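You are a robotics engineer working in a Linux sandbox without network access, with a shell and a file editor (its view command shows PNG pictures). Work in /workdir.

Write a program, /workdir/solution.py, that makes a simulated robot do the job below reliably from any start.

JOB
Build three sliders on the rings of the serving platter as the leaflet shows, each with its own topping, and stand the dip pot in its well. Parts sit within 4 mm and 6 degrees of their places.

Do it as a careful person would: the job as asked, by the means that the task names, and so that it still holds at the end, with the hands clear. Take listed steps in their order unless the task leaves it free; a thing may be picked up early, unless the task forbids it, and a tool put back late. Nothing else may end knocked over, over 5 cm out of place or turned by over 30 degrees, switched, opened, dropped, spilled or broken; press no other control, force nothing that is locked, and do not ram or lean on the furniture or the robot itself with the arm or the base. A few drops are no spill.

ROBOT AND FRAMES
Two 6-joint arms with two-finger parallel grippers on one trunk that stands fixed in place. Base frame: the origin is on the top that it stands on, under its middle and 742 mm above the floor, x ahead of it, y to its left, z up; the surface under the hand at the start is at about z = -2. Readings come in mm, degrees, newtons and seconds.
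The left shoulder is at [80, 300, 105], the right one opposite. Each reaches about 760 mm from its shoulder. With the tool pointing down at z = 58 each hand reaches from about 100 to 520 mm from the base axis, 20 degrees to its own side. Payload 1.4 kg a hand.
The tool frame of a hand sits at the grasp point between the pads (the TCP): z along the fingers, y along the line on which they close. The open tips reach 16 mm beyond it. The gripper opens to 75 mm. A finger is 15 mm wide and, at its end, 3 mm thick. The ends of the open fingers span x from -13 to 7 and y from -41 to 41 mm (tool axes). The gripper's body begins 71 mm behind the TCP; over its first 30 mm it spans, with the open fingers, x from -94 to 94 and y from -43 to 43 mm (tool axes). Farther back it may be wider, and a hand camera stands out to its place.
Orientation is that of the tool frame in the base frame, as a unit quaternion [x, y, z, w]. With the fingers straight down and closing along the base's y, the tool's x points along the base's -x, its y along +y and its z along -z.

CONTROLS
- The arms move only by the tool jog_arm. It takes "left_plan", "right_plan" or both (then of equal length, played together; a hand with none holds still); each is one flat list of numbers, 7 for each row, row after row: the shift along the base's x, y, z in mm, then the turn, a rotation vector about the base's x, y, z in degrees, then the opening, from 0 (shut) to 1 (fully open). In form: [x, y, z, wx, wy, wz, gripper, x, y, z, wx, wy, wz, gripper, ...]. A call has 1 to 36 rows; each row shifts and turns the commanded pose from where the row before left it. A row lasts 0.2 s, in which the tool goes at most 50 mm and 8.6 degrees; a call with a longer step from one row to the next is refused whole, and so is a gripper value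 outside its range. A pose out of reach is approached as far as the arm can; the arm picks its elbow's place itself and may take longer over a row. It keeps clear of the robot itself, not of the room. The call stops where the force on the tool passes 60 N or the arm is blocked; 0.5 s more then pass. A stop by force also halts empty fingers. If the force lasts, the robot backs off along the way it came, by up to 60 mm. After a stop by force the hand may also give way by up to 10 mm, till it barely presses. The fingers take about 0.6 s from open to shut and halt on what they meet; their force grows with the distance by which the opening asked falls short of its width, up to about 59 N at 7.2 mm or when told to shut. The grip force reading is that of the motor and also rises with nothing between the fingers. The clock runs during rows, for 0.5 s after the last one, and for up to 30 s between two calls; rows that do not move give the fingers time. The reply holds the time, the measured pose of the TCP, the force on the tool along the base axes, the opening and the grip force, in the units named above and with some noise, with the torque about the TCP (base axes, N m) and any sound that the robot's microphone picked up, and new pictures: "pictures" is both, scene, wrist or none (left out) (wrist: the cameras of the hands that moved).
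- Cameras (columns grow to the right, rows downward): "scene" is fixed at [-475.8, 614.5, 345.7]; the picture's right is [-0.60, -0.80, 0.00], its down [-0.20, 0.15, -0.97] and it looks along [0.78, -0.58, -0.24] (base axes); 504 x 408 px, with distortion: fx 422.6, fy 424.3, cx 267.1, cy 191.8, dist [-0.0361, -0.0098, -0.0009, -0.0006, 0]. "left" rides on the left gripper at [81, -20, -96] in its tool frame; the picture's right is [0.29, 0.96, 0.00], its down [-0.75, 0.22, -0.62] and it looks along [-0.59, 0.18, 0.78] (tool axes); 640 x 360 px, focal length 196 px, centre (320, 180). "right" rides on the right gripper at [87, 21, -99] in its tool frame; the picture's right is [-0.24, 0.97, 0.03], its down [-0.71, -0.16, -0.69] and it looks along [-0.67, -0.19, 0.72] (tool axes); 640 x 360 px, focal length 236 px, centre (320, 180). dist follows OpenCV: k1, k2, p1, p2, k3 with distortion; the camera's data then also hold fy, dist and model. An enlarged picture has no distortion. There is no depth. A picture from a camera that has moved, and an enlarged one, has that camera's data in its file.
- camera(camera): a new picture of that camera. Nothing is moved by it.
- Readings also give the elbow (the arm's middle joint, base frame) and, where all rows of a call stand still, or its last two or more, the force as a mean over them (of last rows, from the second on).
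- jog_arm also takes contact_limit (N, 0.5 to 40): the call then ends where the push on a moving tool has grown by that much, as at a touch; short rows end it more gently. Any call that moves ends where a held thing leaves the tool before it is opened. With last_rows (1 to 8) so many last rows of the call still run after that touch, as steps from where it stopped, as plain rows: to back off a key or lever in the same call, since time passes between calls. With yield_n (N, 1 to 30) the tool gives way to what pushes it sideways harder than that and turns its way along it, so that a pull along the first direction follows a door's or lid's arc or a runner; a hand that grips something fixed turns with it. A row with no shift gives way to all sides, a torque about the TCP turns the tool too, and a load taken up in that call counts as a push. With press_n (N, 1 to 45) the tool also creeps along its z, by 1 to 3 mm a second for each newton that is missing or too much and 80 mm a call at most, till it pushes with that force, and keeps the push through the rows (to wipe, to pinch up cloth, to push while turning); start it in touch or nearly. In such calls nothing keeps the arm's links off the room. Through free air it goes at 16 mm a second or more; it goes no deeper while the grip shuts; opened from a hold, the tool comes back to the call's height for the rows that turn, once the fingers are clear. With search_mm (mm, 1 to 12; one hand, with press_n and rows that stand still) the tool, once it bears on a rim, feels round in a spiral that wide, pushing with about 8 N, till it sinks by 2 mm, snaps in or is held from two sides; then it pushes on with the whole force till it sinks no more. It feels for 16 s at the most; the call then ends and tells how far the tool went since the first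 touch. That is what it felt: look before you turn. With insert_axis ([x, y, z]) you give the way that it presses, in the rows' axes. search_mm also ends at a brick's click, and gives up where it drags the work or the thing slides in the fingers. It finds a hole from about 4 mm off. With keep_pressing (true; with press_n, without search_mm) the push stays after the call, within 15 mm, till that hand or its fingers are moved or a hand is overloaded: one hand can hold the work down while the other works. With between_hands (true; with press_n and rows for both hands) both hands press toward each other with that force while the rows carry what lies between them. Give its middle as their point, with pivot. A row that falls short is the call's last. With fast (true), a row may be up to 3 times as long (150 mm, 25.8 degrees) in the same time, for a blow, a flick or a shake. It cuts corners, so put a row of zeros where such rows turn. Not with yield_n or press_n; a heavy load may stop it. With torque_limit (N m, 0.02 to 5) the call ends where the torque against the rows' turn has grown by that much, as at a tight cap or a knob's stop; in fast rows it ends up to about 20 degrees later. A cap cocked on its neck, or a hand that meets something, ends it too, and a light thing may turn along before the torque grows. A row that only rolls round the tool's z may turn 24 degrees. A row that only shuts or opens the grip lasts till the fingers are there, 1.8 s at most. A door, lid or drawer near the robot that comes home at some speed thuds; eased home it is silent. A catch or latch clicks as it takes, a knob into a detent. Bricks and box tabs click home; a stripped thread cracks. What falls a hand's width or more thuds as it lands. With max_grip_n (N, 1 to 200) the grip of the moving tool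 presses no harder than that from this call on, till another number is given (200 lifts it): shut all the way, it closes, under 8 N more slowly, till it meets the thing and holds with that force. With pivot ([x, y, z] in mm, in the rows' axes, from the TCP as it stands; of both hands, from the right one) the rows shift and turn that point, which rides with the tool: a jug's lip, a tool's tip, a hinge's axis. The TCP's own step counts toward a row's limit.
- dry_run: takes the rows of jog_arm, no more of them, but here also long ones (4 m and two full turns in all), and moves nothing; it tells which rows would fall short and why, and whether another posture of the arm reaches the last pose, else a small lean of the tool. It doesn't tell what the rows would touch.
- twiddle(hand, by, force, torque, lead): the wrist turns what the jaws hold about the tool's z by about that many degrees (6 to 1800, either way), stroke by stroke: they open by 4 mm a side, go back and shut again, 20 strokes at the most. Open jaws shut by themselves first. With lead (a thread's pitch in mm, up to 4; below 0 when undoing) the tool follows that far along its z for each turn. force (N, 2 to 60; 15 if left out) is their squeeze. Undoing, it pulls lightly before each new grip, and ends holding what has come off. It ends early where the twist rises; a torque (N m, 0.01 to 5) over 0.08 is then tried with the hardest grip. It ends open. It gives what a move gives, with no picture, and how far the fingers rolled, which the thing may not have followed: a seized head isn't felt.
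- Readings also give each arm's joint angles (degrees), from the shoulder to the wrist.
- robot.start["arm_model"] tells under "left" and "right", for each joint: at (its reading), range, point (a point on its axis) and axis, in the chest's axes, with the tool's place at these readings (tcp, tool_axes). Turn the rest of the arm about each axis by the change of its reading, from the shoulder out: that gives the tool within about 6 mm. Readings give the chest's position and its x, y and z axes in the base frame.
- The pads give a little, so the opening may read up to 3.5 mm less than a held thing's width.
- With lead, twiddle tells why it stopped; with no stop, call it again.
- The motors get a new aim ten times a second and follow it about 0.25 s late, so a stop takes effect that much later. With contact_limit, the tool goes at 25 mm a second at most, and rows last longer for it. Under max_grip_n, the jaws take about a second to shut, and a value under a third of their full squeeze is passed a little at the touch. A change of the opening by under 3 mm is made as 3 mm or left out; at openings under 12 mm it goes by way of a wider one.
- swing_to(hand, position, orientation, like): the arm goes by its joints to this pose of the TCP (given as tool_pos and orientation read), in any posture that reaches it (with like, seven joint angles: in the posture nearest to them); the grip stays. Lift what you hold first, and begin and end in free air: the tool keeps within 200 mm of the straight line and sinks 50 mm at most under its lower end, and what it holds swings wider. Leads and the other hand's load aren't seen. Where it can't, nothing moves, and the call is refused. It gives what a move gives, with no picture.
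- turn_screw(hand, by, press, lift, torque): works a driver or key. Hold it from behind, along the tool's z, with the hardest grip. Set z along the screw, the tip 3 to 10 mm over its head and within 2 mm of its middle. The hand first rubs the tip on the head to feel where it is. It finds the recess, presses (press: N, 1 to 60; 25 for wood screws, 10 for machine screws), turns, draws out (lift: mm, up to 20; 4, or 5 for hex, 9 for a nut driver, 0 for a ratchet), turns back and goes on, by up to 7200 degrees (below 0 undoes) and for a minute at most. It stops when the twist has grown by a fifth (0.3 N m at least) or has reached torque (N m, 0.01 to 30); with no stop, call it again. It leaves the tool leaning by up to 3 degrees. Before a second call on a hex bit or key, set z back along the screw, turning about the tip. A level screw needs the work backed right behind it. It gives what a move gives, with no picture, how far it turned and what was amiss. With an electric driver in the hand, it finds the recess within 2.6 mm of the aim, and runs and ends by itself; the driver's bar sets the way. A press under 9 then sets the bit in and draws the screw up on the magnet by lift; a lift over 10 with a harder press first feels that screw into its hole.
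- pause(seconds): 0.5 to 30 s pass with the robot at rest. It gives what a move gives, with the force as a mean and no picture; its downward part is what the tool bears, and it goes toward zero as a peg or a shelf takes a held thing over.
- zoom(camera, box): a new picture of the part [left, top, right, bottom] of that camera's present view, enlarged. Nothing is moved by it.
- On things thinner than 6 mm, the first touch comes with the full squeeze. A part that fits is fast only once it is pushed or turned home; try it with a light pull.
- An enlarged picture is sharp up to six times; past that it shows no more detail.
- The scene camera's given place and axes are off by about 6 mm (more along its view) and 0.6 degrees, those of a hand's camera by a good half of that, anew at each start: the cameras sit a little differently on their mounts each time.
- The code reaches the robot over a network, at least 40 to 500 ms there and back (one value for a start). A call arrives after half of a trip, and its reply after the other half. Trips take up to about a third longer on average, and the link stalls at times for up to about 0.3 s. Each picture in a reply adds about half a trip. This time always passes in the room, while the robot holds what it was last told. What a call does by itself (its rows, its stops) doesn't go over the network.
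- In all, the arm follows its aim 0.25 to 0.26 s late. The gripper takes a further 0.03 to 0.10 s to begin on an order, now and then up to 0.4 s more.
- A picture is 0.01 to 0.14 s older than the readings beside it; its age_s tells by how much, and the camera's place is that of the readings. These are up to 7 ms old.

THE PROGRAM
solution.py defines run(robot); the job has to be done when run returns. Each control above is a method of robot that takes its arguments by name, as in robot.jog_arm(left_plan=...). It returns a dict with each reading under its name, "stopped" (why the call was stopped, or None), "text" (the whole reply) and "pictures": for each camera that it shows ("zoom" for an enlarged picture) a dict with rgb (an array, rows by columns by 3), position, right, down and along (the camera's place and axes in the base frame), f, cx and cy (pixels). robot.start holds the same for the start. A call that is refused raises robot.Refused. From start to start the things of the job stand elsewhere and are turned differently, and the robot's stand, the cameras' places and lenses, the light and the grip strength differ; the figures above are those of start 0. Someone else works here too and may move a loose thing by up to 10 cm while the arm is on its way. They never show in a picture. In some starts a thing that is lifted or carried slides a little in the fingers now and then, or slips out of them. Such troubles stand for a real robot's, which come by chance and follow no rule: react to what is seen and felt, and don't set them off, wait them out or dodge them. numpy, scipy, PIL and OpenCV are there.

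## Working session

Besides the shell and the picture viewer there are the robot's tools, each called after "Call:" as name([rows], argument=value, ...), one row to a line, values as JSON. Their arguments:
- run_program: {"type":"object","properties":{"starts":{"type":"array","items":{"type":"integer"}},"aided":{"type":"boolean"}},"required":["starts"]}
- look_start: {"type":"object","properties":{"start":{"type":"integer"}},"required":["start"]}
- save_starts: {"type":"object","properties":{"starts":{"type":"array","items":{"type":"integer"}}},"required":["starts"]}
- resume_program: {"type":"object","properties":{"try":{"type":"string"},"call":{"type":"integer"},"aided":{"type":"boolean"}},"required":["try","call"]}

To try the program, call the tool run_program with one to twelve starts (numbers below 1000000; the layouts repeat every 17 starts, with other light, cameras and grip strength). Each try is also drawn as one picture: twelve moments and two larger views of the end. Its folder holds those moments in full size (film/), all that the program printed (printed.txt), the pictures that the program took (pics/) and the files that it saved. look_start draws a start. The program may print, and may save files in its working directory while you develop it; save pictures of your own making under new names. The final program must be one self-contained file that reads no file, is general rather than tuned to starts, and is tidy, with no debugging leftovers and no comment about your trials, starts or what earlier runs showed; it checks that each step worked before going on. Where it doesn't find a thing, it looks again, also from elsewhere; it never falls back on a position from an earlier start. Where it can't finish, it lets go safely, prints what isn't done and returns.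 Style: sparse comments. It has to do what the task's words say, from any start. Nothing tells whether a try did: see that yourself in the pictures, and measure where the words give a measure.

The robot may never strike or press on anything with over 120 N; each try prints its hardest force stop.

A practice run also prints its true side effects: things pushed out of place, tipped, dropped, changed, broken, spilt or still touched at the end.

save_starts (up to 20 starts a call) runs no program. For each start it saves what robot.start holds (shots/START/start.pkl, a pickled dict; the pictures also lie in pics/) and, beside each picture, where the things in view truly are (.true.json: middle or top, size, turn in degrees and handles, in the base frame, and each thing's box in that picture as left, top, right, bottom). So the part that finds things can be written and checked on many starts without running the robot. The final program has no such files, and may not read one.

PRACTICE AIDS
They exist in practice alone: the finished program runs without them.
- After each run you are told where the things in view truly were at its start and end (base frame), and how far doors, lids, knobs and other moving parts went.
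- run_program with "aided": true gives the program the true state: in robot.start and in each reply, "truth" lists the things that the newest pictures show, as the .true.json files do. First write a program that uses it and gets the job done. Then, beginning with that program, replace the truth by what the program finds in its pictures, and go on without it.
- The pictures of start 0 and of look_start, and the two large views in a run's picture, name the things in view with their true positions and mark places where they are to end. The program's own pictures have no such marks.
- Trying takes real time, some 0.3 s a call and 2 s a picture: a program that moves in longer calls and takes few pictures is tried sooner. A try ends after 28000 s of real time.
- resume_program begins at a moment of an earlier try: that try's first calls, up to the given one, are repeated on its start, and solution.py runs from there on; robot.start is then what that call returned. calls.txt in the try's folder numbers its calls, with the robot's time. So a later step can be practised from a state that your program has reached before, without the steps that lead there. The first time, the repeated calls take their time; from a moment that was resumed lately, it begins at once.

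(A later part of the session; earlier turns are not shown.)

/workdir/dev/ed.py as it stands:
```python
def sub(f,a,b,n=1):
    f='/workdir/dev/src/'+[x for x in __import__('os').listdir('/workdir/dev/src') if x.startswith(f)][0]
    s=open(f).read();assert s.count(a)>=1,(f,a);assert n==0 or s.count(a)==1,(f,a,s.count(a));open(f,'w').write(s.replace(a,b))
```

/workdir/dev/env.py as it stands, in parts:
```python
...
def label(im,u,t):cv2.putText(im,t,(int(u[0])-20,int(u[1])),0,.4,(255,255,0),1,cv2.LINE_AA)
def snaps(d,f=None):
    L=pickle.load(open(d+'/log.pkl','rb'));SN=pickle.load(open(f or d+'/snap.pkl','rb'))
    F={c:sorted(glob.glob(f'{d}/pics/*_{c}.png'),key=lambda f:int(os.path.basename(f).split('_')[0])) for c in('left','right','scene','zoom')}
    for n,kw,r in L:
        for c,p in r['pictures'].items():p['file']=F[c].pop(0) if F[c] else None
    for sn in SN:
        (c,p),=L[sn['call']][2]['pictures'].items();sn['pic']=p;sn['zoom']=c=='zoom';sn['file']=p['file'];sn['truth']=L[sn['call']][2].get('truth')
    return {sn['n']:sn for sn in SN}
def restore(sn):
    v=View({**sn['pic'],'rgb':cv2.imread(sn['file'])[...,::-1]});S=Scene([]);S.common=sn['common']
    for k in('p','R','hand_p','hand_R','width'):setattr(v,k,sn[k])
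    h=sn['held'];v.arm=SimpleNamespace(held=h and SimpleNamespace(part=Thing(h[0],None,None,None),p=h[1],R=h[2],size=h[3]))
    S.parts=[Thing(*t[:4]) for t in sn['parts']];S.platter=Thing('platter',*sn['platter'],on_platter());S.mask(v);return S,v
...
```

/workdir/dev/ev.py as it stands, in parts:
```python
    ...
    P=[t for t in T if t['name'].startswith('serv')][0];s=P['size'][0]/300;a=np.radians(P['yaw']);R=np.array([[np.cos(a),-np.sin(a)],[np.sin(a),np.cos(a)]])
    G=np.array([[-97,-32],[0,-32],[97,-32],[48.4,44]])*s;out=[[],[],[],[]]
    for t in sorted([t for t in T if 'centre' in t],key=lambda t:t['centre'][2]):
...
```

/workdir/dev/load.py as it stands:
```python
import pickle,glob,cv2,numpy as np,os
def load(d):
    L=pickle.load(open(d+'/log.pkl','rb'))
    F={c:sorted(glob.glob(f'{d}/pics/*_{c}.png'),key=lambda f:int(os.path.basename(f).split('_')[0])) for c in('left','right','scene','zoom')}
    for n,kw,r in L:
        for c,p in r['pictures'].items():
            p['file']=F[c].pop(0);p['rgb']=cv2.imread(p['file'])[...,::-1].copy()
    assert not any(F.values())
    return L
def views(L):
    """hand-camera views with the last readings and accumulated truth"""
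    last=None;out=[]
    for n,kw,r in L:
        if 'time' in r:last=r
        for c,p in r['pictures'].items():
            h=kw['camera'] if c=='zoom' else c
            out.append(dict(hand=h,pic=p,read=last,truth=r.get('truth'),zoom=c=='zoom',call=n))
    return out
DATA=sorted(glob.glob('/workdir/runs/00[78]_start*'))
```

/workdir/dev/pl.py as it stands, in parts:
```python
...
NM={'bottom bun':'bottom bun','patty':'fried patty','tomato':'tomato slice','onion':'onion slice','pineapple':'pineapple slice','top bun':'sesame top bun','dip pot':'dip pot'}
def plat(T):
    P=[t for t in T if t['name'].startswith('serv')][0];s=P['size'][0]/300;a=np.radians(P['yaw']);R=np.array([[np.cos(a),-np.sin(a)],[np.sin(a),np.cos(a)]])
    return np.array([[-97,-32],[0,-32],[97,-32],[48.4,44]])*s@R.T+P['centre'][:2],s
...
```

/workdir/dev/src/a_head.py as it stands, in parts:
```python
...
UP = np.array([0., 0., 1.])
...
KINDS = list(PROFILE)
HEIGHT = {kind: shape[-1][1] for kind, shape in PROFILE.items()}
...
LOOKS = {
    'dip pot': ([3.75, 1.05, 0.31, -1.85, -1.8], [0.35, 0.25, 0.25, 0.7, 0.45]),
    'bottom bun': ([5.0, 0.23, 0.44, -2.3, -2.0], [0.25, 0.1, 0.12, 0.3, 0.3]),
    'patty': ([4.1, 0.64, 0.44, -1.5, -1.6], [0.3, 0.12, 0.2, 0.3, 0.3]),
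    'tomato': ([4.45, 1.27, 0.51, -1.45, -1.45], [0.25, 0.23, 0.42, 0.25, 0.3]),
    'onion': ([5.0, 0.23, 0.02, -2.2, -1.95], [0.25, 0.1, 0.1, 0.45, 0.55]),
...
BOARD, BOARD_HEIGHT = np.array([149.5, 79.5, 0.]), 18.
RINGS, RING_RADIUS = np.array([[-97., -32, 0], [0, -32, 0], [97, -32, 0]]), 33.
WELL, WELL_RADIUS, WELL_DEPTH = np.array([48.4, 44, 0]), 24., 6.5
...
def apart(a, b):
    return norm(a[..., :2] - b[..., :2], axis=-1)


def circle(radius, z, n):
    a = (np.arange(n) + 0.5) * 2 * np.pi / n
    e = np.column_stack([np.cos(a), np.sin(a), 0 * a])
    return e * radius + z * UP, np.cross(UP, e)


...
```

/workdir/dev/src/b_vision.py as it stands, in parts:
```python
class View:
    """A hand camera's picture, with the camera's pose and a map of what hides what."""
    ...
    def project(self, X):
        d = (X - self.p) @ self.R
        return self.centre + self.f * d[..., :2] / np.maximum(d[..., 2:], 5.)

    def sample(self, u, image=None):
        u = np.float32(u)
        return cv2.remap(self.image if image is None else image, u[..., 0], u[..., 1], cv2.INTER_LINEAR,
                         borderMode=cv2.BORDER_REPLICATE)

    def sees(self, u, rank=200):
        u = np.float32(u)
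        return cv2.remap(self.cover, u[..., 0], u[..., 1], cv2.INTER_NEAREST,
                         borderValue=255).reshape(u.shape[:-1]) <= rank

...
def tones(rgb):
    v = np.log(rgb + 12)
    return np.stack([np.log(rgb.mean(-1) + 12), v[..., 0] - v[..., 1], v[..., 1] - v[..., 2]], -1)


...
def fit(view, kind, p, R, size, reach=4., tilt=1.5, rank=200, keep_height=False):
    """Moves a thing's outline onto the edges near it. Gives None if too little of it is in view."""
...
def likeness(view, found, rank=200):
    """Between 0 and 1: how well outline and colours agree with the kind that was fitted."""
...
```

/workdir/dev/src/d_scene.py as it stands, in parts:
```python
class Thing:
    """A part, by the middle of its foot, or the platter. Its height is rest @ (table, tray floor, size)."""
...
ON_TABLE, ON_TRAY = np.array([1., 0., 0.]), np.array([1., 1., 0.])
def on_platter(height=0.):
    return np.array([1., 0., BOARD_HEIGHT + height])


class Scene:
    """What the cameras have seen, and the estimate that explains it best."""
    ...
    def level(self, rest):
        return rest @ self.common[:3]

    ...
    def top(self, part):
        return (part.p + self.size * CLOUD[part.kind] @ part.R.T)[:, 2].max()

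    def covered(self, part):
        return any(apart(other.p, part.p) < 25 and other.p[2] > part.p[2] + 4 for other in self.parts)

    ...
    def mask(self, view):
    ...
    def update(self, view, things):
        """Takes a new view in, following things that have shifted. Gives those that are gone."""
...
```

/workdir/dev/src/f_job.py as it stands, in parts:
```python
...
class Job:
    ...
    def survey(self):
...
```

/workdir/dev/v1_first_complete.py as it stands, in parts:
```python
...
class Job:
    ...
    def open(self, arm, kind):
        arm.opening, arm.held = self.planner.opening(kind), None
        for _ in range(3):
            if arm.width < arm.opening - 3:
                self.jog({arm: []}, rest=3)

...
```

```bash
cd /workdir && cat > dev/pl3.py <<'E'
# stack heights and post-check error after fitting the truth's rounding
import sys,pickle,numpy as np,collections
from pl import plat,NM
from numpy.linalg import norm
from scipy.optimize import lsq_linear
np.set_printoptions(precision=2,suppress=True,linewidth=200)
Z=collections.defaultdict(list);D=collections.defaultdict(list);TR=collections.defaultdict(list);SZ=collections.defaultdict(list)
for d in sys.argv[1:]:
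    L=pickle.load(open(d+'/log.pkl','rb'));SN=pickle.load(open(d+'/snap.pkl','rb'));T0=L[0][2]['truth'];G,s=plat(T0);P=[t for t in T0 if t['name'].startswith('serv')][0];rows=[]
    for t in T0:
        if t['name'] in NM.values():TR[t['name']].append((t['centre'][2]-P['centre'][2]+9*s-3.8)/s);SZ[t['name']].append(np.array(t['size'])/s)
    for i,sn in enumerate(SN[:-2]):
        a=SN[i+2]
        if sn['held'] and not SN[i+1]['held'] and L[a['call']][0]=='zoom':
            kind=sn['held'][0];k=np.argmin(norm(G-sn['hand_p'][:2],axis=1));g=G[k];y=sn['hand_R'][:2,1];y=y/norm(y);A=np.array([[-y[1],y[0]],y])
            t=min([t for t in L[a['call']][2]['truth'] if t['name']==NM[kind]],key=lambda t:norm(t['centre'][:2]-g),default=None)
            if not t or norm(t['centre'][:2]-g)>25 or a['parts'][-1][0]!=kind:continue
            spot=a['platter'][0]+a['common'][2]*a['platter'][1]@[*[[-97,-32],[0,-32],[97,-32],[48.4,44]][k],0]
            e,m=(t['centre'][:2]-g),(a['parts'][-1][1]-spot)[:2]
            if norm(m)>25:continue
            Z[kind+(str(k==2) if kind=='top bun' else '')].append((t['centre'][2]-P['centre'][2])/s-9);r=g-P['centre'][:2]
            rows.append((kind,A,e,m,np.array([[1,0,-r[1]*np.pi/180,r[0]/300],[0,1,r[0]*np.pi/180,r[1]/300]])))
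    J=np.vstack([r[4] for r in rows]);b=np.concatenate([r[3]-r[2] for r in rows])
    x=lsq_linear(np.vstack([J/.6,np.eye(4)/.5]),np.r_[b/.6,0,0,0,0],(-.5,.5)).x
    R=np.array([r[1]@(r[3]-r[2]-r[4]@x) for r in rows])
    print(d[5:],'size %.3f'%(SN[-1]['common'][2]/s),x,'mean',R.mean(0),'sd',R.std(0),'max',abs(R).max(0))
    for r,v in zip(rows,R):D[r[0]].append(np.r_[v,r[1]@(r[2]+r[4]@x)])
for k,v in Z.items():print(k,'centre z %.2f +- %.2f'%(np.mean(v),np.std(v)))
for k,v in TR.items():print(k,'on tray centre z %.2f +- %.2f'%(np.mean(v),np.std(v)),np.mean(SZ[k],0))
for k,v in D.items():print('%-10s diff/true mean'%k,np.mean(v,0),'sd',np.std(v,0),'mad sd',1.48*np.median(abs(v-np.median(v,0)),0))
E
python3 dev/pl3.py runs/02[345]*; python3 -c "
import pickle;L=pickle.load(open('/workdir/runs/025_start0/log.pkl','rb'));print(L[0][2]['truth'][:2])"
```

```text
023_start5 size 1.013 [-0.5  -0.5  -0.47 -0.5 ] mean [0.47 0.29] sd [0.73 0.6 ] max [1.67 1.64]
024_start2 size 1.009 [ 0.5   0.28 -0.23 -0.5 ] mean [-0.11 -0.11] sd [0.98 0.5 ] max [2.03 1.12]
024_start4 size 1.007 [ 0.32 -0.29 -0.39 -0.5 ] mean [0.01 0.08] sd [1.08 0.61] max [2.55 1.11]
024_start6 size 1.011 [ 0.02 -0.36  0.04 -0.5 ] mean [ 0.16 -0.11] sd [0.6 0.5] max [1.12 1.09]
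024_start7 size 1.013 [-0.38  0.25  0.17 -0.5 ] mean [ 0.41 -0.38] sd [0.89 0.78] max [2.05 1.64]
024_start8 size 1.017 [-0.46 -0.35  0.35 -0.5 ] mean [ 0.13 -0.04] sd [0.53 0.82] max [1.04 1.65]
024_start9 size 1.015 [ 0.14 -0.43  0.24 -0.5 ] mean [-0.05 -0.  ] sd [1.17 0.51] max [3.28 0.93]
025_start0 size 1.014 [-0.3  -0.28 -0.5  -0.5 ] mean [0.13 0.04] sd [0.63 0.64] max [1.49 1.25]
025_start1 size 1.014 [-0.11  0.28  0.1  -0.5 ] mean [0.22 0.05] sd [0.87 0.48] max [2.05 0.98]
025_start10 size 1.009 [-0.27  0.14 -0.23 -0.5 ] mean [0.05 0.07] sd [0.61 0.62] max [1.07 1.11]
025_start11 size 1.011 [ 0.07 -0.5   0.36 -0.5 ] mean [0.13 0.22] sd [1.16 0.61] max [2.65 1.36]
025_start12 size 1.011 [ 0.2   0.4   0.03 -0.5 ] mean [ 0.47 -0.11] sd [0.93 0.62] max [1.96 1.22]
025_start13 size 1.012 [-0.5   0.11 -0.24 -0.5 ] mean [ 0.2  -0.17] sd [0.69 0.32] max [1.51 0.66]
025_start14 size 1.012 [-0.43  0.22  0.14 -0.5 ] mean [0.14 0.21] sd [0.9  0.72] max [2.17 1.32]
025_start15 size 1.009 [ 0.07  0.31  0.5  -0.5 ] mean [0.03 0.14] sd [0.88 0.47] max [1.99 1.3 ]
025_start16 size 1.009 [-0.22  0.05 -0.36 -0.5 ] mean [ 0.1  -0.23] sd [0.73 0.78] max [1.61 1.69]
025_start3 size 1.004 [ 0.5   0.03  0.27 -0.26] mean [-0.19 -0.07] sd [0.2  0.47] max [0.45 0.59]
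dip pot centre z 11.91 +- 0.31
bottom bun centre z 7.94 +- 0.32
patty centre z 23.01 +- 0.31
tomato centre z 34.86 +- 0.39
onion centre z 34.98 +- 0.39
pineapple centre z 35.26 +- 0.30
top bunFalse centre z 53.86 +- 0.44
top bunTrue centre z 54.86 +- 0.43
bottom bun on tray centre z 8.04 +- 0.35 [58.03 58.03 15.99]
fried patty on tray centre z 7.01 +- 0.36 [55.96 54.48 13.97]
tomato slice on tray centre z 4.94 +- 0.37 [51.94 50.63 10.01]
sesame top bun on tray centre z 13.94 +- 0.42 [58.03 58.03 27.95]
onion slice on tray centre z 4.94 +- 0.37 [49.99 48.61 10.01]
pineapple slice on tray centre z 5.35 +- 0.37 [54.95 53.54 10.96]
dip pot on tray centre z 18.02 +- 0.38 [51.94 50.63 36.01]
dip pot    diff/true mean [-0.67 -0.01 -0.51  0.23] sd [0.89 0.44 1.06 1.03] mad sd [1.09 0.54 1.07 0.99]
bottom bun diff/true mean [-0.13  0.1  -0.51 -0.46] sd [0.73 0.63 1.77 1.07] mad sd [0.76 0.72 1.03 1.03]
patty      diff/true mean [ 0.06  0.01 -0.07 -0.51] sd [0.68 0.57 1.21 0.82] mad sd [0.61 0.67 1.39 0.67]
tomato     diff/true mean [ 0.59 -0.32 -0.01  0.06] sd [0.97 0.79 2.74 1.21] mad sd [0.92 0.83 1.72 1.27]
onion      diff/true mean [ 0.27  0.03 -0.56  0.86] sd [0.5  0.32 1.12 0.68] mad sd [0.42 0.19 1.24 0.28]
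pineapple  diff/true mean [ 0.27  0.1  -0.19  0.2 ] sd [0.82 0.83 1.02 0.87] mad sd [0.88 1.13 0.57 0.68]
top bun    diff/true mean [ 0.48 -0.05 -0.19  0.21] sd [0.94 0.63 1.53 1.09] mad sd [0.6  0.66 1.17 1.12]
[{'name': 'serving platter', 'centre': [270.0, 80.0, 6.0], 'size': [279.0, 149.0, 17.0], 'yaw': -17.0, 'tilt': 0, 'foot_top_z': [-2.0, 14.0]}, {'name': 'bottom bun', 'centre': [213.0, 454.0, 9.0], 'size': [54.0, 54.0, 15.0], 'yaw': -145.0, 'tilt': 0, 'foot_top_z': [1.0, 16.0]}]
```

```bash
cd /workdir && cat > dev/pl4.py <<'E'
import sys,pickle,numpy as np,collections
from pl import plat,NM
from numpy.linalg import norm
np.set_printoptions(precision=2,suppress=True,linewidth=200)
D=collections.defaultdict(list)
for d in sys.argv[1:]:
    L=pickle.load(open(d+'/log.pkl','rb'));SN=pickle.load(open(d+'/snap.pkl','rb'));T0=L[0][2]['truth'];G,s=plat(T0);P=[t for t in T0 if t['name'].startswith('serv')][0]
    a=np.radians(P['yaw']);R=np.array([[np.cos(a),-np.sin(a)],[np.sin(a),np.cos(a)]])
    for i,sn in enumerate(SN[:-2]):
        a=SN[i+2]
        if sn['held'] and not SN[i+1]['held'] and L[a['call']][0]=='zoom':
            kind=sn['held'][0];k=np.argmin(norm(G-sn['hand_p'][:2],axis=1));g=G[k]
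            t=min([t for t in L[a['call']][2]['truth'] if t['name']==NM[kind]],key=lambda t:norm(t['centre'][:2]-g),default=None)
            if not t or norm(t['centre'][:2]-g)>25 or a['parts'][-1][0]!=kind:continue
            spot=a['platter'][0]+a['common'][2]*a['platter'][1]@[*[[-97,-32],[0,-32],[97,-32],[48.4,44]][k],0]
            m=((a['parts'][-1][1]-spot)@a['platter'][1])[:2]
            if norm(m)>25:continue
            D[k].append(((np.array(t['centre'][:2])-P['centre'][:2])@R-m)/s)
for k,v in sorted(D.items()):print(k,len(v),np.mean(v,0),np.std(v,0))
E
python3 dev/pl4.py runs/02[345]*; ls start0/pics shots 2>/dev/null | head -20
```

```text
0 78 [-97.85 -32.06] [0.83 0.74]
1 72 [  0.2  -31.81] [0.7  0.72]
2 74 [ 98.21 -31.84] [0.72 0.88]
3 17 [49.2  44.12] [0.84 1.03]
shots:
0
1
10
11
12
13
14
15
16
17
18
19
2
20
21
22
3
34
37
```

```bash
cd /workdir && export OMP_NUM_THREADS=1 OPENBLAS_NUM_THREADS=1 && sed -i 's/\[-97,-32\],\[0,-32\],\[97,-32\],\[48.4,44\]\])\*s/[-98,-32],[0,-32],[98,-32],[49,44]])*s/' dev/pl.py dev/ev.py && cat > dev/t23.py <<'E'
from env import *
import env,collections
RINGS[:]=[[-98,-32,0],[0,-32,0],[98,-32,0]];WELL[:]=[49,44,0]
env.RING_RADIUS,env.WELL_RADIUS=map(float,sys.argv[1:3]);BOARD[:2]=list(map(float,sys.argv[3:5]))
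A=collections.defaultdict(list)
for d in sorted(glob.glob('runs/02[45]*')):
    SN=snaps(d)
    for sn in [s for s in SN.values() if not s['zoom']][::2]:
        S,v=restore(sn);P=S.platter
        if norm(P.p-v.p)>260:continue
        f=fit(v,'platter',P.p,P.R,S.size/1.01,8.,1.5,0)
        if not f or f.match<.6:continue
        ray=np.c_[(f.points-v.centre)/v.f,np.ones(len(f.points))][f.on_edge]@v.R.T@f.R;eye=(v.p-f.p)@f.R/f.size
        X=eye+ray*(-eye[2]/ray[:,2:])
        for x in X:
            u=(x-eye)[:2]/eye[2]
            for name,c,r in [('ring%d'%i,RINGS[i],33) for i in range(3)]+[('well',WELL,24)]:
                if abs(apart(x,c)-r)<3:
                    n=(x-c)[:2]/apart(x,c);A[name].append([apart(x,c),*n,max(n@u,0),min(n@u,0)])
            for k in(0,1):
                if abs(abs(x[k])-BOARD[k])<4:
                    sg=np.sign(x[k]);A['xy'[k]].append([abs(x[k]),sg*(k==0),sg*k,max(sg*u[k],0),min(sg*u[k],0)])
for k,v in sorted(A.items()):
    v=np.array(v);v=v[abs(v[:,3:]).max(1)<1.3];J=np.c_[np.ones(len(v)),v[:,1:]];w=np.ones(len(v))
    for _ in range(10):
        x=np.linalg.lstsq(J*w[:,None],v[:,0]*w,rcond=None)[0];r=v[:,0]-J@x;w=1/np.sqrt(1+(r/.5)**2)
    print(k,len(v),'r,dx,dy,far,near',x,'mad',1.48*np.median(abs(r)).round(2),np.percentile(r,[5,25,75,95]))
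E
python3 dev/t23.py 33.3 24.3 150 80 & python3 dev/t23.py 33 24 149.5 79.5; wait
```

```text
ring0 3919 r,dx,dy,far,near [33.09  0.1   0.02  0.07  0.18] mad 0.10360000000000001 [-0.16 -0.07  0.06  0.24]
ring1 5116 r,dx,dy,far,near [33.12  0.   -0.01  0.01  0.1 ] mad 0.13319999999999999 [-0.16 -0.09  0.08  0.3 ]
ring2 3826 r,dx,dy,far,near [33.12 -0.11  0.01  0.01  0.25] mad 0.10360000000000001 [-0.17 -0.08  0.06  0.26]
well 301 r,dx,dy,far,near [24.36  0.    0.5  -1.02 -0.33] mad 0.17759999999999998 [-0.31 -0.12  0.12  0.36]
x 2069 r,dx,dy,far,near [149.59  -0.04   0.    -0.15  -0.15] mad 0.296 [-0.66 -0.19  0.2   0.74]
y 6119 r,dx,dy,far,near [79.54 -0.    0.   -0.06 -0.33] mad 0.26639999999999997 [-0.5  -0.17  0.18  0.67]
ring0 4003 r,dx,dy,far,near [33.32 -0.    0.    0.02  0.05] mad 0.044399999999999995 [-0.07 -0.03  0.02  0.1 ]
ring1 5215 r,dx,dy,far,near [33.32 -0.   -0.01  0.01  0.04] mad 0.044399999999999995 [-0.06 -0.03  0.02  0.09]
ring2 3922 r,dx,dy,far,near [33.33  0.   -0.   -0.01  0.09] mad 0.044399999999999995 [-0.07 -0.03  0.02  0.1 ]
well 383 r,dx,dy,far,near [24.54  0.02  1.01  0.   -0.29] mad 0.1628 [-0.28 -0.11  0.11  0.32]
x 2138 r,dx,dy,far,near [149.98  -0.04  -0.    -0.33  -0.32] mad 0.2812 [-0.55 -0.19  0.19  0.57]
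y 6491 r,dx,dy,far,near [79.97  0.    0.13 -0.24 -0.46] mad 0.2368 [-0.49 -0.16  0.16  0.66]
```

```bash
cd /workdir && export OMP_NUM_THREADS=1 OPENBLAS_NUM_THREADS=1 && cat dev/ed.py && sed -i 's/\[49,44\]/[49,45]/' dev/pl.py dev/ev.py && cd dev && python3 - <<'E'
from ed import sub
sub('a','''BOARD, BOARD_HEIGHT = np.array([149.5, 79.5, 0.]), 18.
RINGS, RING_RADIUS = np.array([[-97., -32, 0], [0, -32, 0], [97, -32, 0]]), 33.
WELL, WELL_RADIUS, WELL_DEPTH = np.array([48.4, 44, 0]), 24., 6.5''','''BOARD, BOARD_HEIGHT = np.array([150., 80., 0.]), 18.
RINGS, RING_RADIUS = np.array([[-98., -32, 0], [0, -32, 0], [98, -32, 0]]), 33.3
WELL, WELL_RADIUS, WELL_DEPTH = np.array([49., 45, 0]), 24.5, 6.''')
sub('d','''        rings = [t for t in votes if max(votes[t], key=votes[t].get) == 'ring']
''','''        self.votes = votes  #D
        rings = [t for t in votes if max(votes[t], key=votes[t].get) == 'ring']
''')
E
cat > t24.py <<'E'
# offline survey on logged runs: t24.py [-v] RUN..
from env import *
from pl import NM
import io,contextlib
class Stop(Exception):pass
def lazy(d):
    L=pickle.load(open(d+'/log.pkl','rb'))[:60]
    F={c:sorted(glob.glob(f'{d}/pics/*_{c}.png'),key=lambda f:int(os.path.basename(f).split('_')[0])) for c in('left','right','scene','zoom')}
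    for n,kw,r in L:
        for c,p in r['pictures'].items():p['file']=F[c].pop(0);p['rgb']=cv2.imread(p['file'])[...,::-1].copy()
    return L
def surveyed(d):
    L=lazy(d)
    class R:
        start=L[0][2];i=0
        def __getattr__(s,n):
            def f(**kw):
                s.i+=1;assert L[s.i][0]==n,(s.i,n,L[s.i][0]);return L[s.i][2]
            return f
    J=Job(R());S=J.scene;ts=S.take_stock
    def once():
        S.lack=ts();raise Stop
    S.take_stock=once
    with contextlib.redirect_stdout(io.StringIO()) as o:
        try:J.survey()
        except Stop:pass
    T={(t['name'],*t['centre']):t for n,kw,r in L[:J.robot.i+1] for t in r.get('truth') or [] if 'centre' in t}
    return J,list(T.values()),o.getvalue()
if __name__=='__main__':
  for d in [a for a in sys.argv[1:] if a!='-v']:
    t0=time.time();J,T,o=surveyed(d);S=J.scene;rows=[];false=[]
    for th,v in S.votes.items():
        t=min([t for t in T if t['name'] in NM.values()],key=lambda t:apart(np.array(t['centre']),th.p));top=sorted(v,key=v.get)[::-1]
        if apart(np.array(t['centre']),th.p)<25:
            k=[k for k in NM if NM[k]==t['name']][0];o2=[x for x in top if x!=k][0];rows.append((v[k],k[:3],v[o2],o2[:3],th.p[:2].round()))
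        else:false.append((max(v[k] for k in KINDS),top[0][:3],v[top[0]],top[1][:3],th.p[:2].round()))
    f=lambda r:'%.1f %s/%.1f %s'%r[:4]+(str(r[4]) if '-v' in sys.argv else '')
    P=[t for t in T if t['name'].startswith('serv')][0];bad=[p.kind for p in S.parts if not any(t['name']==NM[p.kind] and apart(np.array(t['centre']),p.p)<25 for t in T)]
    n=30 if '-v' in sys.argv else 3
    print(d[5:],S.lack,'BAD'*len(bad),'size %.3f'%(S.size*300/P['size'][0]),'weak',[f(r) for r in sorted(rows,key=lambda r:r[0])[:n]],'false',[f(r) for r in sorted(false,key=lambda r:-r[0])[:n-1]],'%.0fs'%(time.time()-t0),flush=True)
E
cd ..; python3 dev/t24.py runs/02[34]* runs/025_start0 & python3 dev/t24.py runs/025_start[13]* > /tmp/b.txt; wait; cat /tmp/b.txt
```

```text
def sub(f,a,b,n=1):
    f='/workdir/dev/src/'+[x for x in __import__('os').listdir('/workdir/dev/src') if x.startswith(f)][0]
    s=open(f).read();assert s.count(a)>=1,(f,a);assert n==0 or s.count(a)==1,(f,a,s.count(a));open(f,'w').write(s.replace(a,b))
023_start5 []  size 0.993 weak ['0.7 bot/0.3 oni', '1.1 bot/0.3 oni', '1.5 pat/1.2 top'] false ['2.3 rin/3.1 pat', '0.8 rin/1.3 pat'] 19s
024_start2 []  size 0.999 weak ['0.9 dip/0.0 top', '1.3 pat/1.2 top', '1.3 top/0.9 pat'] false ['1.9 rin/2.4 pat', '1.4 rin/1.7 pat'] 22s
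024_start4 []  size 0.992 weak ['1.1 pat/0.4 top', '1.4 tom/0.1 dip', '1.6 bot/0.2 pat'] false ['1.6 rin/2.5 pat', '1.2 rin/1.4 pat'] 22s
024_start6 []  size 0.998 weak ['1.2 bot/0.2 pin', '1.2 tom/0.0 pat', '1.3 oni/0.1 pin'] false ['1.8 rin/2.7 pat', '1.0 rin/1.4 pat'] 22s
024_start7 []  size 1.001 weak ['1.0 bot/0.1 pin', '1.6 top/0.5 pat', '1.6 pin/0.0 tom'] false ['1.7 rin/2.5 pat', '1.3 rin/1.8 pat'] 23s
024_start8 []  size 0.996 weak ['0.8 pin/0.5 bot', '1.0 bot/0.0 pin', '1.2 dip/0.4 tom'] false ['2.0 rin/2.9 pat', '1.6 rin/3.3 pat'] 20s
024_start9 []  size 0.995 weak ['1.5 tom/0.3 pat', '1.7 bot/0.6 top', '1.8 top/0.8 pat'] false ['1.3 rin/1.6 pat', '1.3 rin/1.8 pat'] 23s
025_start0 []  size 0.997 weak ['1.3 tom/0.0 dip', '1.6 bot/0.5 oni', '1.6 pin/0.0 tom'] false ['1.8 rin/2.3 pat', '0.9 rin/1.1 pat'] 18s
025_start1 []  size 1.000 weak ['1.0 bot/0.1 pat', '1.6 bot/0.1 pat', '1.6 tom/0.2 pat'] false ['1.1 rin/2.5 pat', '0.9 rin/1.9 pat'] 20s
025_start10 []  size 0.997 weak ['1.3 pin/0.0 tom', '1.5 oni/0.2 pat', '1.6 tom/0.0 dip'] false ['2.7 rin/3.4 pat', '1.4 rin/2.6 pat'] 23s
025_start11 []  size 1.000 weak ['0.7 bot/0.4 oni', '0.9 pat/0.8 top', '1.2 pat/0.8 tom'] false ['2.2 rin/2.2 pat', '1.2 rin/1.3 pat'] 17s
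025_start12 []  size 0.999 weak ['0.9 bot/0.0 pin', '1.0 bot/0.1 oni', '1.6 bot/0.3 pin'] false ['1.3 rin/2.3 pat', '1.0 rin/1.3 pat'] 21s
025_start13 ['patty']  size 1.004 weak ['0.4 pin/0.0 top', '0.5 pat/0.2 tom', '0.7 bot/0.1 pin'] false ['2.9 rin/3.1 pat', '1.8 rin/2.6 pat'] 19s
025_start14 ['top bun', 'top bun']  size 0.997 weak ['0.1 top/0.1 pat', '0.5 top/0.2 pat', '1.3 top/0.4 pat'] false ['2.1 rin/3.0 pat', '1.5 rin/1.6 pat'] 19s
025_start15 []  size 0.993 weak ['0.9 bot/0.1 pin', '1.1 pat/1.6 top', '1.3 bot/0.1 pin'] false ['2.4 rin/3.1 pat', '1.4 rin/2.6 pat'] 18s
025_start16 []  size 0.997 weak ['0.7 bot/0.1 pin', '0.9 bot/0.6 pin', '0.9 bot/0.1 pin'] false ['1.6 rin/2.2 pat', '1.5 rin/2.1 pat'] 19s
025_start3 [] BAD size 0.992 weak ['1.1 pat/0.8 tom', '1.1 top/0.7 pat', '1.3 top/0.8 pat'] false ['2.4 rin/3.5 pat', '2.2 pat/2.2 rin'] 23s
```

```bash
cd /workdir && export OMP_NUM_THREADS=1 OPENBLAS_NUM_THREADS=1 && mkdir -p /tmp/sv && cat > dev/t25.py <<'E'
# store surveyed scenes with truth-labelled parts
from t24 import *
for d in sys.argv[1:]:
    try:J,T,o=surveyed(d)
    except AssertionError as e:print(d,e);continue
    S=J.scene;K={v:k for k,v in NM.items()};TT={}
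    for t in T:
        if t['name'] in K:TT[tuple(t['centre'][:2])]=K[t['name']]
    a=np.array([p.p[:2] for p in S.parts]);b=np.array([min(TT,key=lambda c:norm(c-p)) for p in a]);ok=norm(a-b,axis=1)<30
    M=np.linalg.lstsq(np.c_[b,np.ones(len(b))][ok],a[ok],rcond=None)[0]
    parts=[(k,np.r_[np.r_[c,1]@M,S.level(ON_TRAY)]) for c,k in TT.items()]
    pickle.dump(dict(parts=parts,common=S.common,platter=(S.platter.p,S.platter.R),views=[dict(rgb=np.uint8(v.image),f=v.f,centre=v.centre,p=v.p,R=v.R,hand_p=v.hand_p,hand_R=v.hand_R,width=v.width,arm=v.arm.name) for v in S.views]),open('/tmp/sv/'+d[5:]+'.pkl','wb'))
    print(d,len(parts),S.lack,flush=True)
E
ls -d runs/019* runs/02* | wc -l; ls -d runs/019* runs/02* | awk 'NR%2' | xargs python3 dev/t25.py > /tmp/a.txt & ls -d runs/019* runs/02* | awk 'NR%2==0' | xargs python3 dev/t25.py > /tmp/b.txt; wait; cat /tmp/a.txt /tmp/b.txt | grep -v '13 \[\]'; ls /tmp/sv
```

```text
32
runs/020_start4 13 ['patty']
runs/025_start13 13 ['patty']
019_start0.pkl
019_start1.pkl
019_start2.pkl
019_start3.pkl
020_start2.pkl
020_start3.pkl
020_start4.pkl
020_start5.pkl
022_start2.pkl
022_start5.pkl
022_start7.pkl
023_start5.pkl
024_start4.pkl
024_start7.pkl
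024_start9.pkl
025_start1.pkl
025_start11.pkl
025_start13.pkl
025_start15.pkl
025_start3.pklTraceback (most recent call last):
  File "/workdir/dev/t25.py", line 4, in <module>
    try:J,T,o=surveyed(d)
              ~~~~~~~~^^^
  File "/workdir/dev/t24.py", line 13, in surveyed
    L=lazy(d)
  File "/workdir/dev/t24.py", line 7, in lazy
    L=pickle.load(open(d+'/log.pkl','rb'))[:60]
                  ~~~~^^^^^^^^^^^^^^^^^^^
FileNotFoundError: [Errno 2] No such file or directory: 'runs/021_start5/log.pkl'
```

```bash
cd /workdir && export OMP_NUM_THREADS=1 OPENBLAS_NUM_THREADS=1; rm -rf runs/021_start5; L=$(for d in runs/02*; do [ -f /tmp/sv/${d#runs/}.pkl ] || echo $d; done); echo $L | xargs -n 6 -P 2 python3 dev/t25.py | grep -v '13 \[\]'; cat > dev/sv.py <<'E'
from env import *
def scene(name):
    D=pickle.load(open(name if '/' in name else '/tmp/sv/'+name+'.pkl','rb'));S=Scene([]);S.common=D['common']
    S.parts=[Thing(k,p,np.eye(3),ON_TRAY) for k,p in D['parts']];S.platter=Thing('platter',*D['platter'],on_platter())
    for d in D['views']:
        v=View.__new__(View);v.__dict__.update(d);v.image=np.float32(d['rgb']);v.cover=np.zeros(v.image.shape[:2],np.uint8);v.arm=SimpleNamespace(held=None,name=d['arm']);S.mask(v);S.views.append(v)
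    return S
E
cat > dev/t26.py <<'E'
from sv import *
rows=[]
for a in sys.argv[1:]:
    if '_' in a:S=scene(a);continue
    for t in S.parts:
        if t.kind.startswith(a):
            row=[]
            for v in sorted(S.views,key=lambda v:norm(v.p-t.p)):
                u=v.project(t.p+10*UP)
                if v.sees(u[None,None]).all():
                    im=cv2.resize(cv2.getRectSubPix(v.rgb[...,::-1].copy(),(80,80),tuple(map(float,u))),(150,150),interpolation=cv2.INTER_CUBIC)
                    for i,k in enumerate(dict.fromkeys([t.kind,'patty','top bun'])):
                        f=fit(v,k,t.p,t.R,S.size,12.,3.,v.rank[t])
                        if f:label(im,(22,12+12*i),f'{k[:3]} m{f.match:.2f} L{likeness(v,f,v.rank[t]):.2f}')
                    row.append(im)
            rows.append(np.hstack((row+[np.zeros((150,150,3),np.uint8)]*8)[:8]))
cv2.imwrite('dev/m1.png',np.vstack(rows))
E
python3 dev/t26.py 025_start14 top 025_start15 pat 025_start13 pat pin
```

```text
runs/022_start4 13 ['patty']
runs/025_start14 13 ['top bun', 'top bun']
```

View /workdir/dev/m1.png

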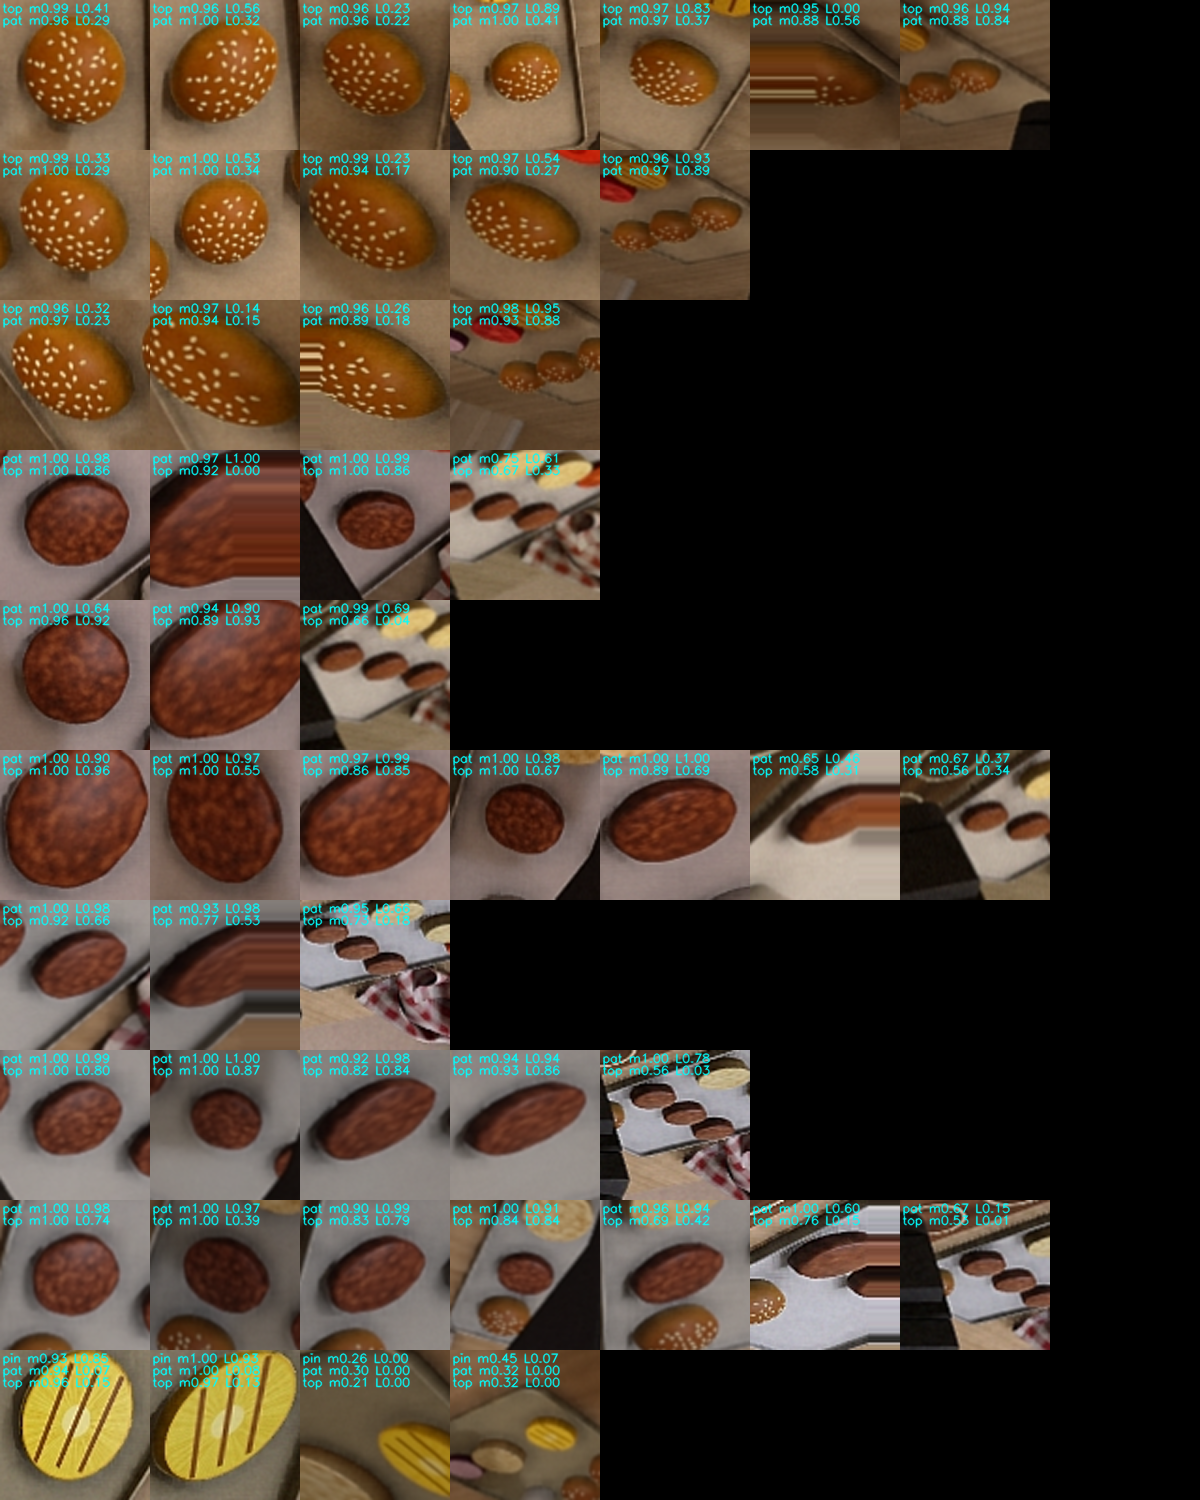

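```bash
cd /workdir && export OMP_NUM_THREADS=1 OPENBLAS_NUM_THREADS=1; cat > dev/t27.py <<'E'
from sv import *
out=[]
def grab(v,kind,p,R,size,rank,tag):
    f=fit(v,kind,p,R,size,8.,1.5,rank)
    if not f or f.match<.7 or f.shown<.55:return
    radii=np.arange(3,20,2.)
    z={'dip pot':32+0*radii,'top bun':28-radii**2/85}.get(kind,HEIGHT.get(kind,0)+0*radii)
    P=np.vstack([circle(r,h,int(3*r))[0] for r,h in zip(radii,z)]);u=v.project(f.p+size*P@f.R.T);u=u[v.sees(u,rank)]
    if len(u)<120:return
    w=v.project(f.p+size*circle(40,0,48)[0]);w=w[v.sees(w,0)]
    out.append(dict(kind=kind,rgb=v.sample(u[None])[0],around=v.sample(w[None])[0] if len(w)>5 else None,px=v.f/norm(f.p-v.p),tag=tag,mean=v.image.mean((0,1)),elev=(v.p-f.p)[2]/norm(v.p-f.p)))
for f in sorted(glob.glob('/tmp/sv/*.pkl'))[int(sys.argv[1])::2]:
    S=scene(f);name=f[8:-4]
    for v in S.views:
        for t in S.parts:
            if norm(t.p-v.p)<420:grab(v,t.kind,t.p,t.R,S.size,v.rank[t],(name,v.arm.name,'survey'))
        for c in RINGS:grab(v,'ring',S.spot(c),np.eye(3),S.size,0,(name,v.arm.name,'survey'))
    if name>='023':
      for sn in snaps('runs/'+name).values():
        if sn['n']%3==0 or not sn['zoom']:
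            S,v=restore(sn)
            for t in S.parts:
                if not S.covered(t) and norm(t.p-v.p)<300:grab(v,t.kind,t.p,t.R,S.size,v.rank[t],(name,sn['arm'],'zoom' if sn['zoom'] else 'look'))
pickle.dump(out,open('/tmp/app%s.pkl'%sys.argv[1],'wb'));print(len(out))
E
python3 dev/t27.py 0 & python3 dev/t27.py 1; wait; cat > dev/t28.py <<'E'
from env import *
D=sum([pickle.load(open('/tmp/app%d.pkl'%i,'rb')) for i in(0,1)],[]);D=[d for d in D if d['px']>.6]
def feat(d):
    c=d['rgb'];v=np.log(c+12);T=tones(c);b,rg,gb=np.median(T,0);m=np.median(c,0)
    P=lambda x:np.percentile(x,[7,50,93])
    l=P(T[:,0]);mid=m.mean()+12
    B=P(c[:,2]);Rr=P(c[:,0]);G=P(c[:,1])
    return np.r_[b,np.arctan2(gb,rg),np.log(np.hypot(rg,gb)),np.arctan2(m[1]-m[2],m[0]-m[1]),np.log((m.max()-m.min())/m.max()),np.log(l[2]-l[1]+.03),np.log(l[1]-l[0]+.03),np.log((B[2]-B[1])/mid+.03),np.log((B[2]-B[1]+3)/(Rr[2]-Rr[1]+3)),np.log((Rr[1]-Rr[0])/m[0]+.03)]
print('bright hueL satL hue sat light dark blue blue/red reddark')
for k in KINDS+['ring']:
    F=np.array([feat(d) for d in D if d['kind']==k]);print(k,len(F))
    for q in(0.5,50,99.5):print('   ',' '.join('%6.2f'%x for x in np.percentile(F,q,0)))
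E
python3 dev/t28.py
```

```text
1995
2143
bright hueL satL hue sat light dark blue blue/red reddark
dip pot 605
      3.07  -0.05  -0.56  -0.03  -0.56  -2.63  -2.05  -2.83  -1.59  -1.75
      3.70   0.32   0.02   0.18  -0.12  -2.06  -1.52  -2.18  -0.37  -1.27
      4.19   0.72   0.51   0.41  -0.00  -0.02  -0.94   0.54   1.47  -0.68
bottom bun 563
      4.20   0.83  -1.26   0.63  -1.12  -2.56  -2.28  -2.30  -0.41  -2.64
      4.92   1.12  -0.68   0.96  -0.64  -2.23  -1.90  -2.03   0.37  -2.24
      5.30   1.42  -0.08   1.38  -0.26  -0.75  -0.67  -0.57   0.94  -0.95
patty 822
      3.35   0.21  -0.71   0.13  -0.59  -1.91  -1.92  -2.39  -1.14  -1.90
      4.07   0.81  -0.19   0.52  -0.22  -1.35  -1.47  -1.55  -0.47  -1.49
      4.63   1.06   0.22   0.76  -0.04  -0.13  -0.64   0.26   0.60  -0.75
tomato 320
      3.84  -0.18  -1.25  -0.10  -1.31  -1.97  -1.89  -2.53  -1.63  -2.14
      4.35   0.55   0.33   0.24  -0.08  -1.42  -1.20  -1.49  -0.35  -1.48
      5.18   0.86   0.63   0.43  -0.00  -0.79  -0.82  -0.38   1.36  -0.79
onion 266
      4.41  -1.04  -4.17  -1.03  -4.15  -2.95  -2.92  -2.91  -0.36  -2.93
      5.02   0.28  -1.57   0.27  -1.42  -1.92  -1.14  -1.88   0.07  -1.36
      5.42   1.95  -0.84   2.00  -0.71  -0.65   0.12  -0.32   0.49  -0.47
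pineapple 234
      4.24   1.07  -0.85   0.84  -0.79  -2.16  -1.26  -1.84  -1.01  -1.52
      4.79   1.41   0.28   1.24  -0.17  -1.75  -0.54  -1.20   1.07  -0.88
      5.28   1.56   0.66   1.56  -0.02  -0.73  -0.15  -0.61   1.94  -0.64
top bun 690
      3.69   0.37  -0.85   0.22  -0.71  -1.49  -2.04  -1.35  -0.32  -2.30
      4.33   0.75  -0.19   0.49  -0.26  -0.56  -1.26  -0.23   0.24  -1.46
      4.93   1.14   0.39   0.86  -0.02  -0.17  -0.56   0.27   0.65  -0.72
ring 179
      3.35   0.30  -1.31   0.22  -1.12  -2.44  -2.29  -2.85  -1.40  -2.02
      3.92   0.70  -0.52   0.53  -0.38  -1.65  -1.51  -2.10  -0.82  -1.37
      4.70   1.03   0.00   0.75  -0.02  -1.04  -0.76  -1.02   0.05  -0.73
```

```bash
cd /workdir && export OMP_NUM_THREADS=1 OPENBLAS_NUM_THREADS=1; cat > dev/t28.py <<'E'
from env import *
D=sum([pickle.load(open('/tmp/app%d.pkl'%i,'rb')) for i in(0,1)],[]);D=[d for d in D if d['px']>.55]
def old(d):
    T=tones(d['rgb']);dark,middle,light=np.percentile(T[:,0],[7,50,93])
    return np.r_[np.median(T, 0), np.log(light - middle + 0.03), np.log(middle - dark + 0.03)]
def new(d):
    dark,middle,light=np.percentile(d['rgb'],[7,50,93],0)
    b,*hue=tones(middle)
    return np.r_[b,hue/(0.4+norm(hue)),np.log(np.r_[(light-middle)[::2],(middle-dark)[0]]/(middle[0]+12)+.03)]
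y=np.array([d['kind'] for d in D]);sv=np.array([d['tag'][2]=='survey' for d in D])
for feat in(old,new):
    F=np.array([feat(d) for d in D]);M={}
    for k in KINDS:
        lo,hi=np.percentile(np.vstack([F[y==k],F[(y==k)&sv],F[(y==k)&sv]]),[2.5,97.5],0);M[k]=((lo+hi)/2).round(2),((hi-lo)/3.6).round(2)
        if feat is new:print(f"    '{k}': ({M[k][0].tolist()}, {M[k][1].tolist()}),")
    if feat is old:M=LOOKS
    C=np.array([(((F-M[k][0])/M[k][1])**2).sum(1) for k in KINDS]).T;Lk=1/(1+(C/16)**2)
    for k in KINDS+['ring']:
        s=(y==k)&sv;i=KINDS.index(k) if k in KINDS else 2
        print('%-10s'%k,s.sum(),'own 1%,5%,50%',np.percentile(Lk[s,i],[1,5,50]),'mean',Lk[s].mean(0),'wins',np.bincount(Lk[s].argmax(1),minlength=7),np.bincount(Lk[(y==k)&~sv].argmax(1),minlength=7))
E
python3 dev/t28.py
```

```text
dip pot    92 own 1%,5%,50% [0.85 0.91 0.99] mean [0.97 0.03 0.45 0.41 0.02 0.03 0.16] wins [92  0  0  0  0  0  0] [522   0   1   0   0   0   1]
bottom bun 218 own 1%,5%,50% [0.39 0.74 0.99] mean [0.29 0.95 0.22 0.14 0.52 0.22 0.15] wins [  3 210   0   0   0   4   1] [  2 240  16   0   3  20  83]
patty      311 own 1%,5%,50% [0.64 0.74 0.94] mean [0.78 0.13 0.92 0.61 0.09 0.17 0.77] wins [ 29   0 198   0   0   0  84] [ 78   1 424   2   2   0  60]
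tomato     87 own 1%,5%,50% [0.2  0.66 0.96] mean [0.67 0.03 0.32 0.92 0.04 0.05 0.29] wins [ 3  0  0 82  2  0  0] [ 24   0  16 192   4   0   3]
onion      82 own 1%,5%,50% [0.64 0.74 0.95] mean [0.28 0.48 0.23 0.18 0.92 0.2  0.17] wins [ 0  4  0  0 78  0  0] [  0   0   4   0 178   0   9]
pineapple  88 own 1%,5%,50% [0.51 0.77 0.96] mean [0.11 0.08 0.09 0.14 0.02 0.92 0.1 ] wins [ 0  2  0  0  0 86  0] [  0   0   0   0   0 146   4]
top bun    305 own 1%,5%,50% [0.28 0.63 0.95] mean [0.58 0.11 0.59 0.37 0.11 0.17 0.9 ] wins [ 11   1   0   0   0   0 293] [ 88   1   1   1   0   1 372]
ring       230 own 1%,5%,50% [0.3  0.49 0.88] mean [0.79 0.21 0.83 0.36 0.18 0.15 0.44] wins [ 57   5 160   0   8   0   0] [0 0 0 0 0 0 0]
    'dip pot': ([3.6, 0.66, 0.22, -1.79, -1.78, -1.46], [0.26, 0.06, 0.13, 0.42, 0.71, 0.19]),
    'bottom bun': ([4.84, 0.23, 0.5, -1.97, -1.82, -1.96], [0.24, 0.08, 0.06, 0.53, 0.37, 0.39]),
    'patty': ([4.02, 0.51, 0.39, -1.27, -1.64, -1.54], [0.26, 0.08, 0.13, 0.34, 0.42, 0.23]),
    'tomato': ([4.43, 0.65, 0.25, -1.63, -2.14, -1.56], [0.29, 0.09, 0.2, 0.34, 0.36, 0.24]),
    'onion': ([4.98, 0.26, 0.06, -1.98, -1.86, -1.71], [0.23, 0.11, 0.13, 0.5, 0.55, 0.59]),
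    'pineapple': ([4.84, 0.13, 0.72, -1.93, -1.53, -1.1], [0.23, 0.07, 0.06, 0.53, 0.22, 0.19]),
    'top bun': ([4.35, 0.46, 0.48, -1.05, -0.9, -1.51], [0.26, 0.08, 0.12, 0.29, 0.33, 0.26]),
dip pot    92 own 1%,5%,50% [0.53 0.65 0.89] mean [0.85 0.05 0.37 0.54 0.09 0.01 0.1 ] wins [88  0  2  2  0  0  0] [518   0   1   3   0   0   2]
bottom bun 218 own 1%,5%,50% [0.52 0.56 0.8 ] mean [0.02 0.79 0.08 0.12 0.55 0.05 0.06] wins [  0 195   0   0  22   1   0] [  0 310   2   0  15   7  30]
patty      311 own 1%,5%,50% [0.49 0.62 0.91] mean [0.39 0.34 0.87 0.68 0.25 0.07 0.61] wins [ 13   3 205  34   0   0  56] [ 16  18 445  49   2   0  37]
tomato     87 own 1%,5%,50% [0.19 0.69 0.94] mean [0.46 0.2  0.6  0.9  0.26 0.03 0.25] wins [ 0  0  0 85  2  0  0] [  7   0  33 191   8   0   0]
onion      82 own 1%,5%,50% [0.44 0.73 0.94] mean [0.06 0.13 0.18 0.31 0.89 0.01 0.12] wins [ 0  0  0  0 82  0  0] [  0   0   0   4 179   0   8]
pineapple  88 own 1%,5%,50% [0.43 0.69 0.92] mean [0.01 0.26 0.06 0.07 0.19 0.88 0.06] wins [ 0  3  0  0  0 85  0] [  0   3   0   0   0 147   0]
top bun    305 own 1%,5%,50% [0.47 0.67 0.92] mean [0.24 0.3  0.68 0.34 0.29 0.07 0.9 ] wins [  0  15   9   3   1   0 277] [  4   5  19   0   4   0 432]
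ring       230 own 1%,5%,50% [0.25 0.43 0.8 ] mean [0.41 0.19 0.75 0.59 0.22 0.03 0.25] wins [ 10   2 178  31   9   0   0] [0 0 0 0 0 0 0]
```

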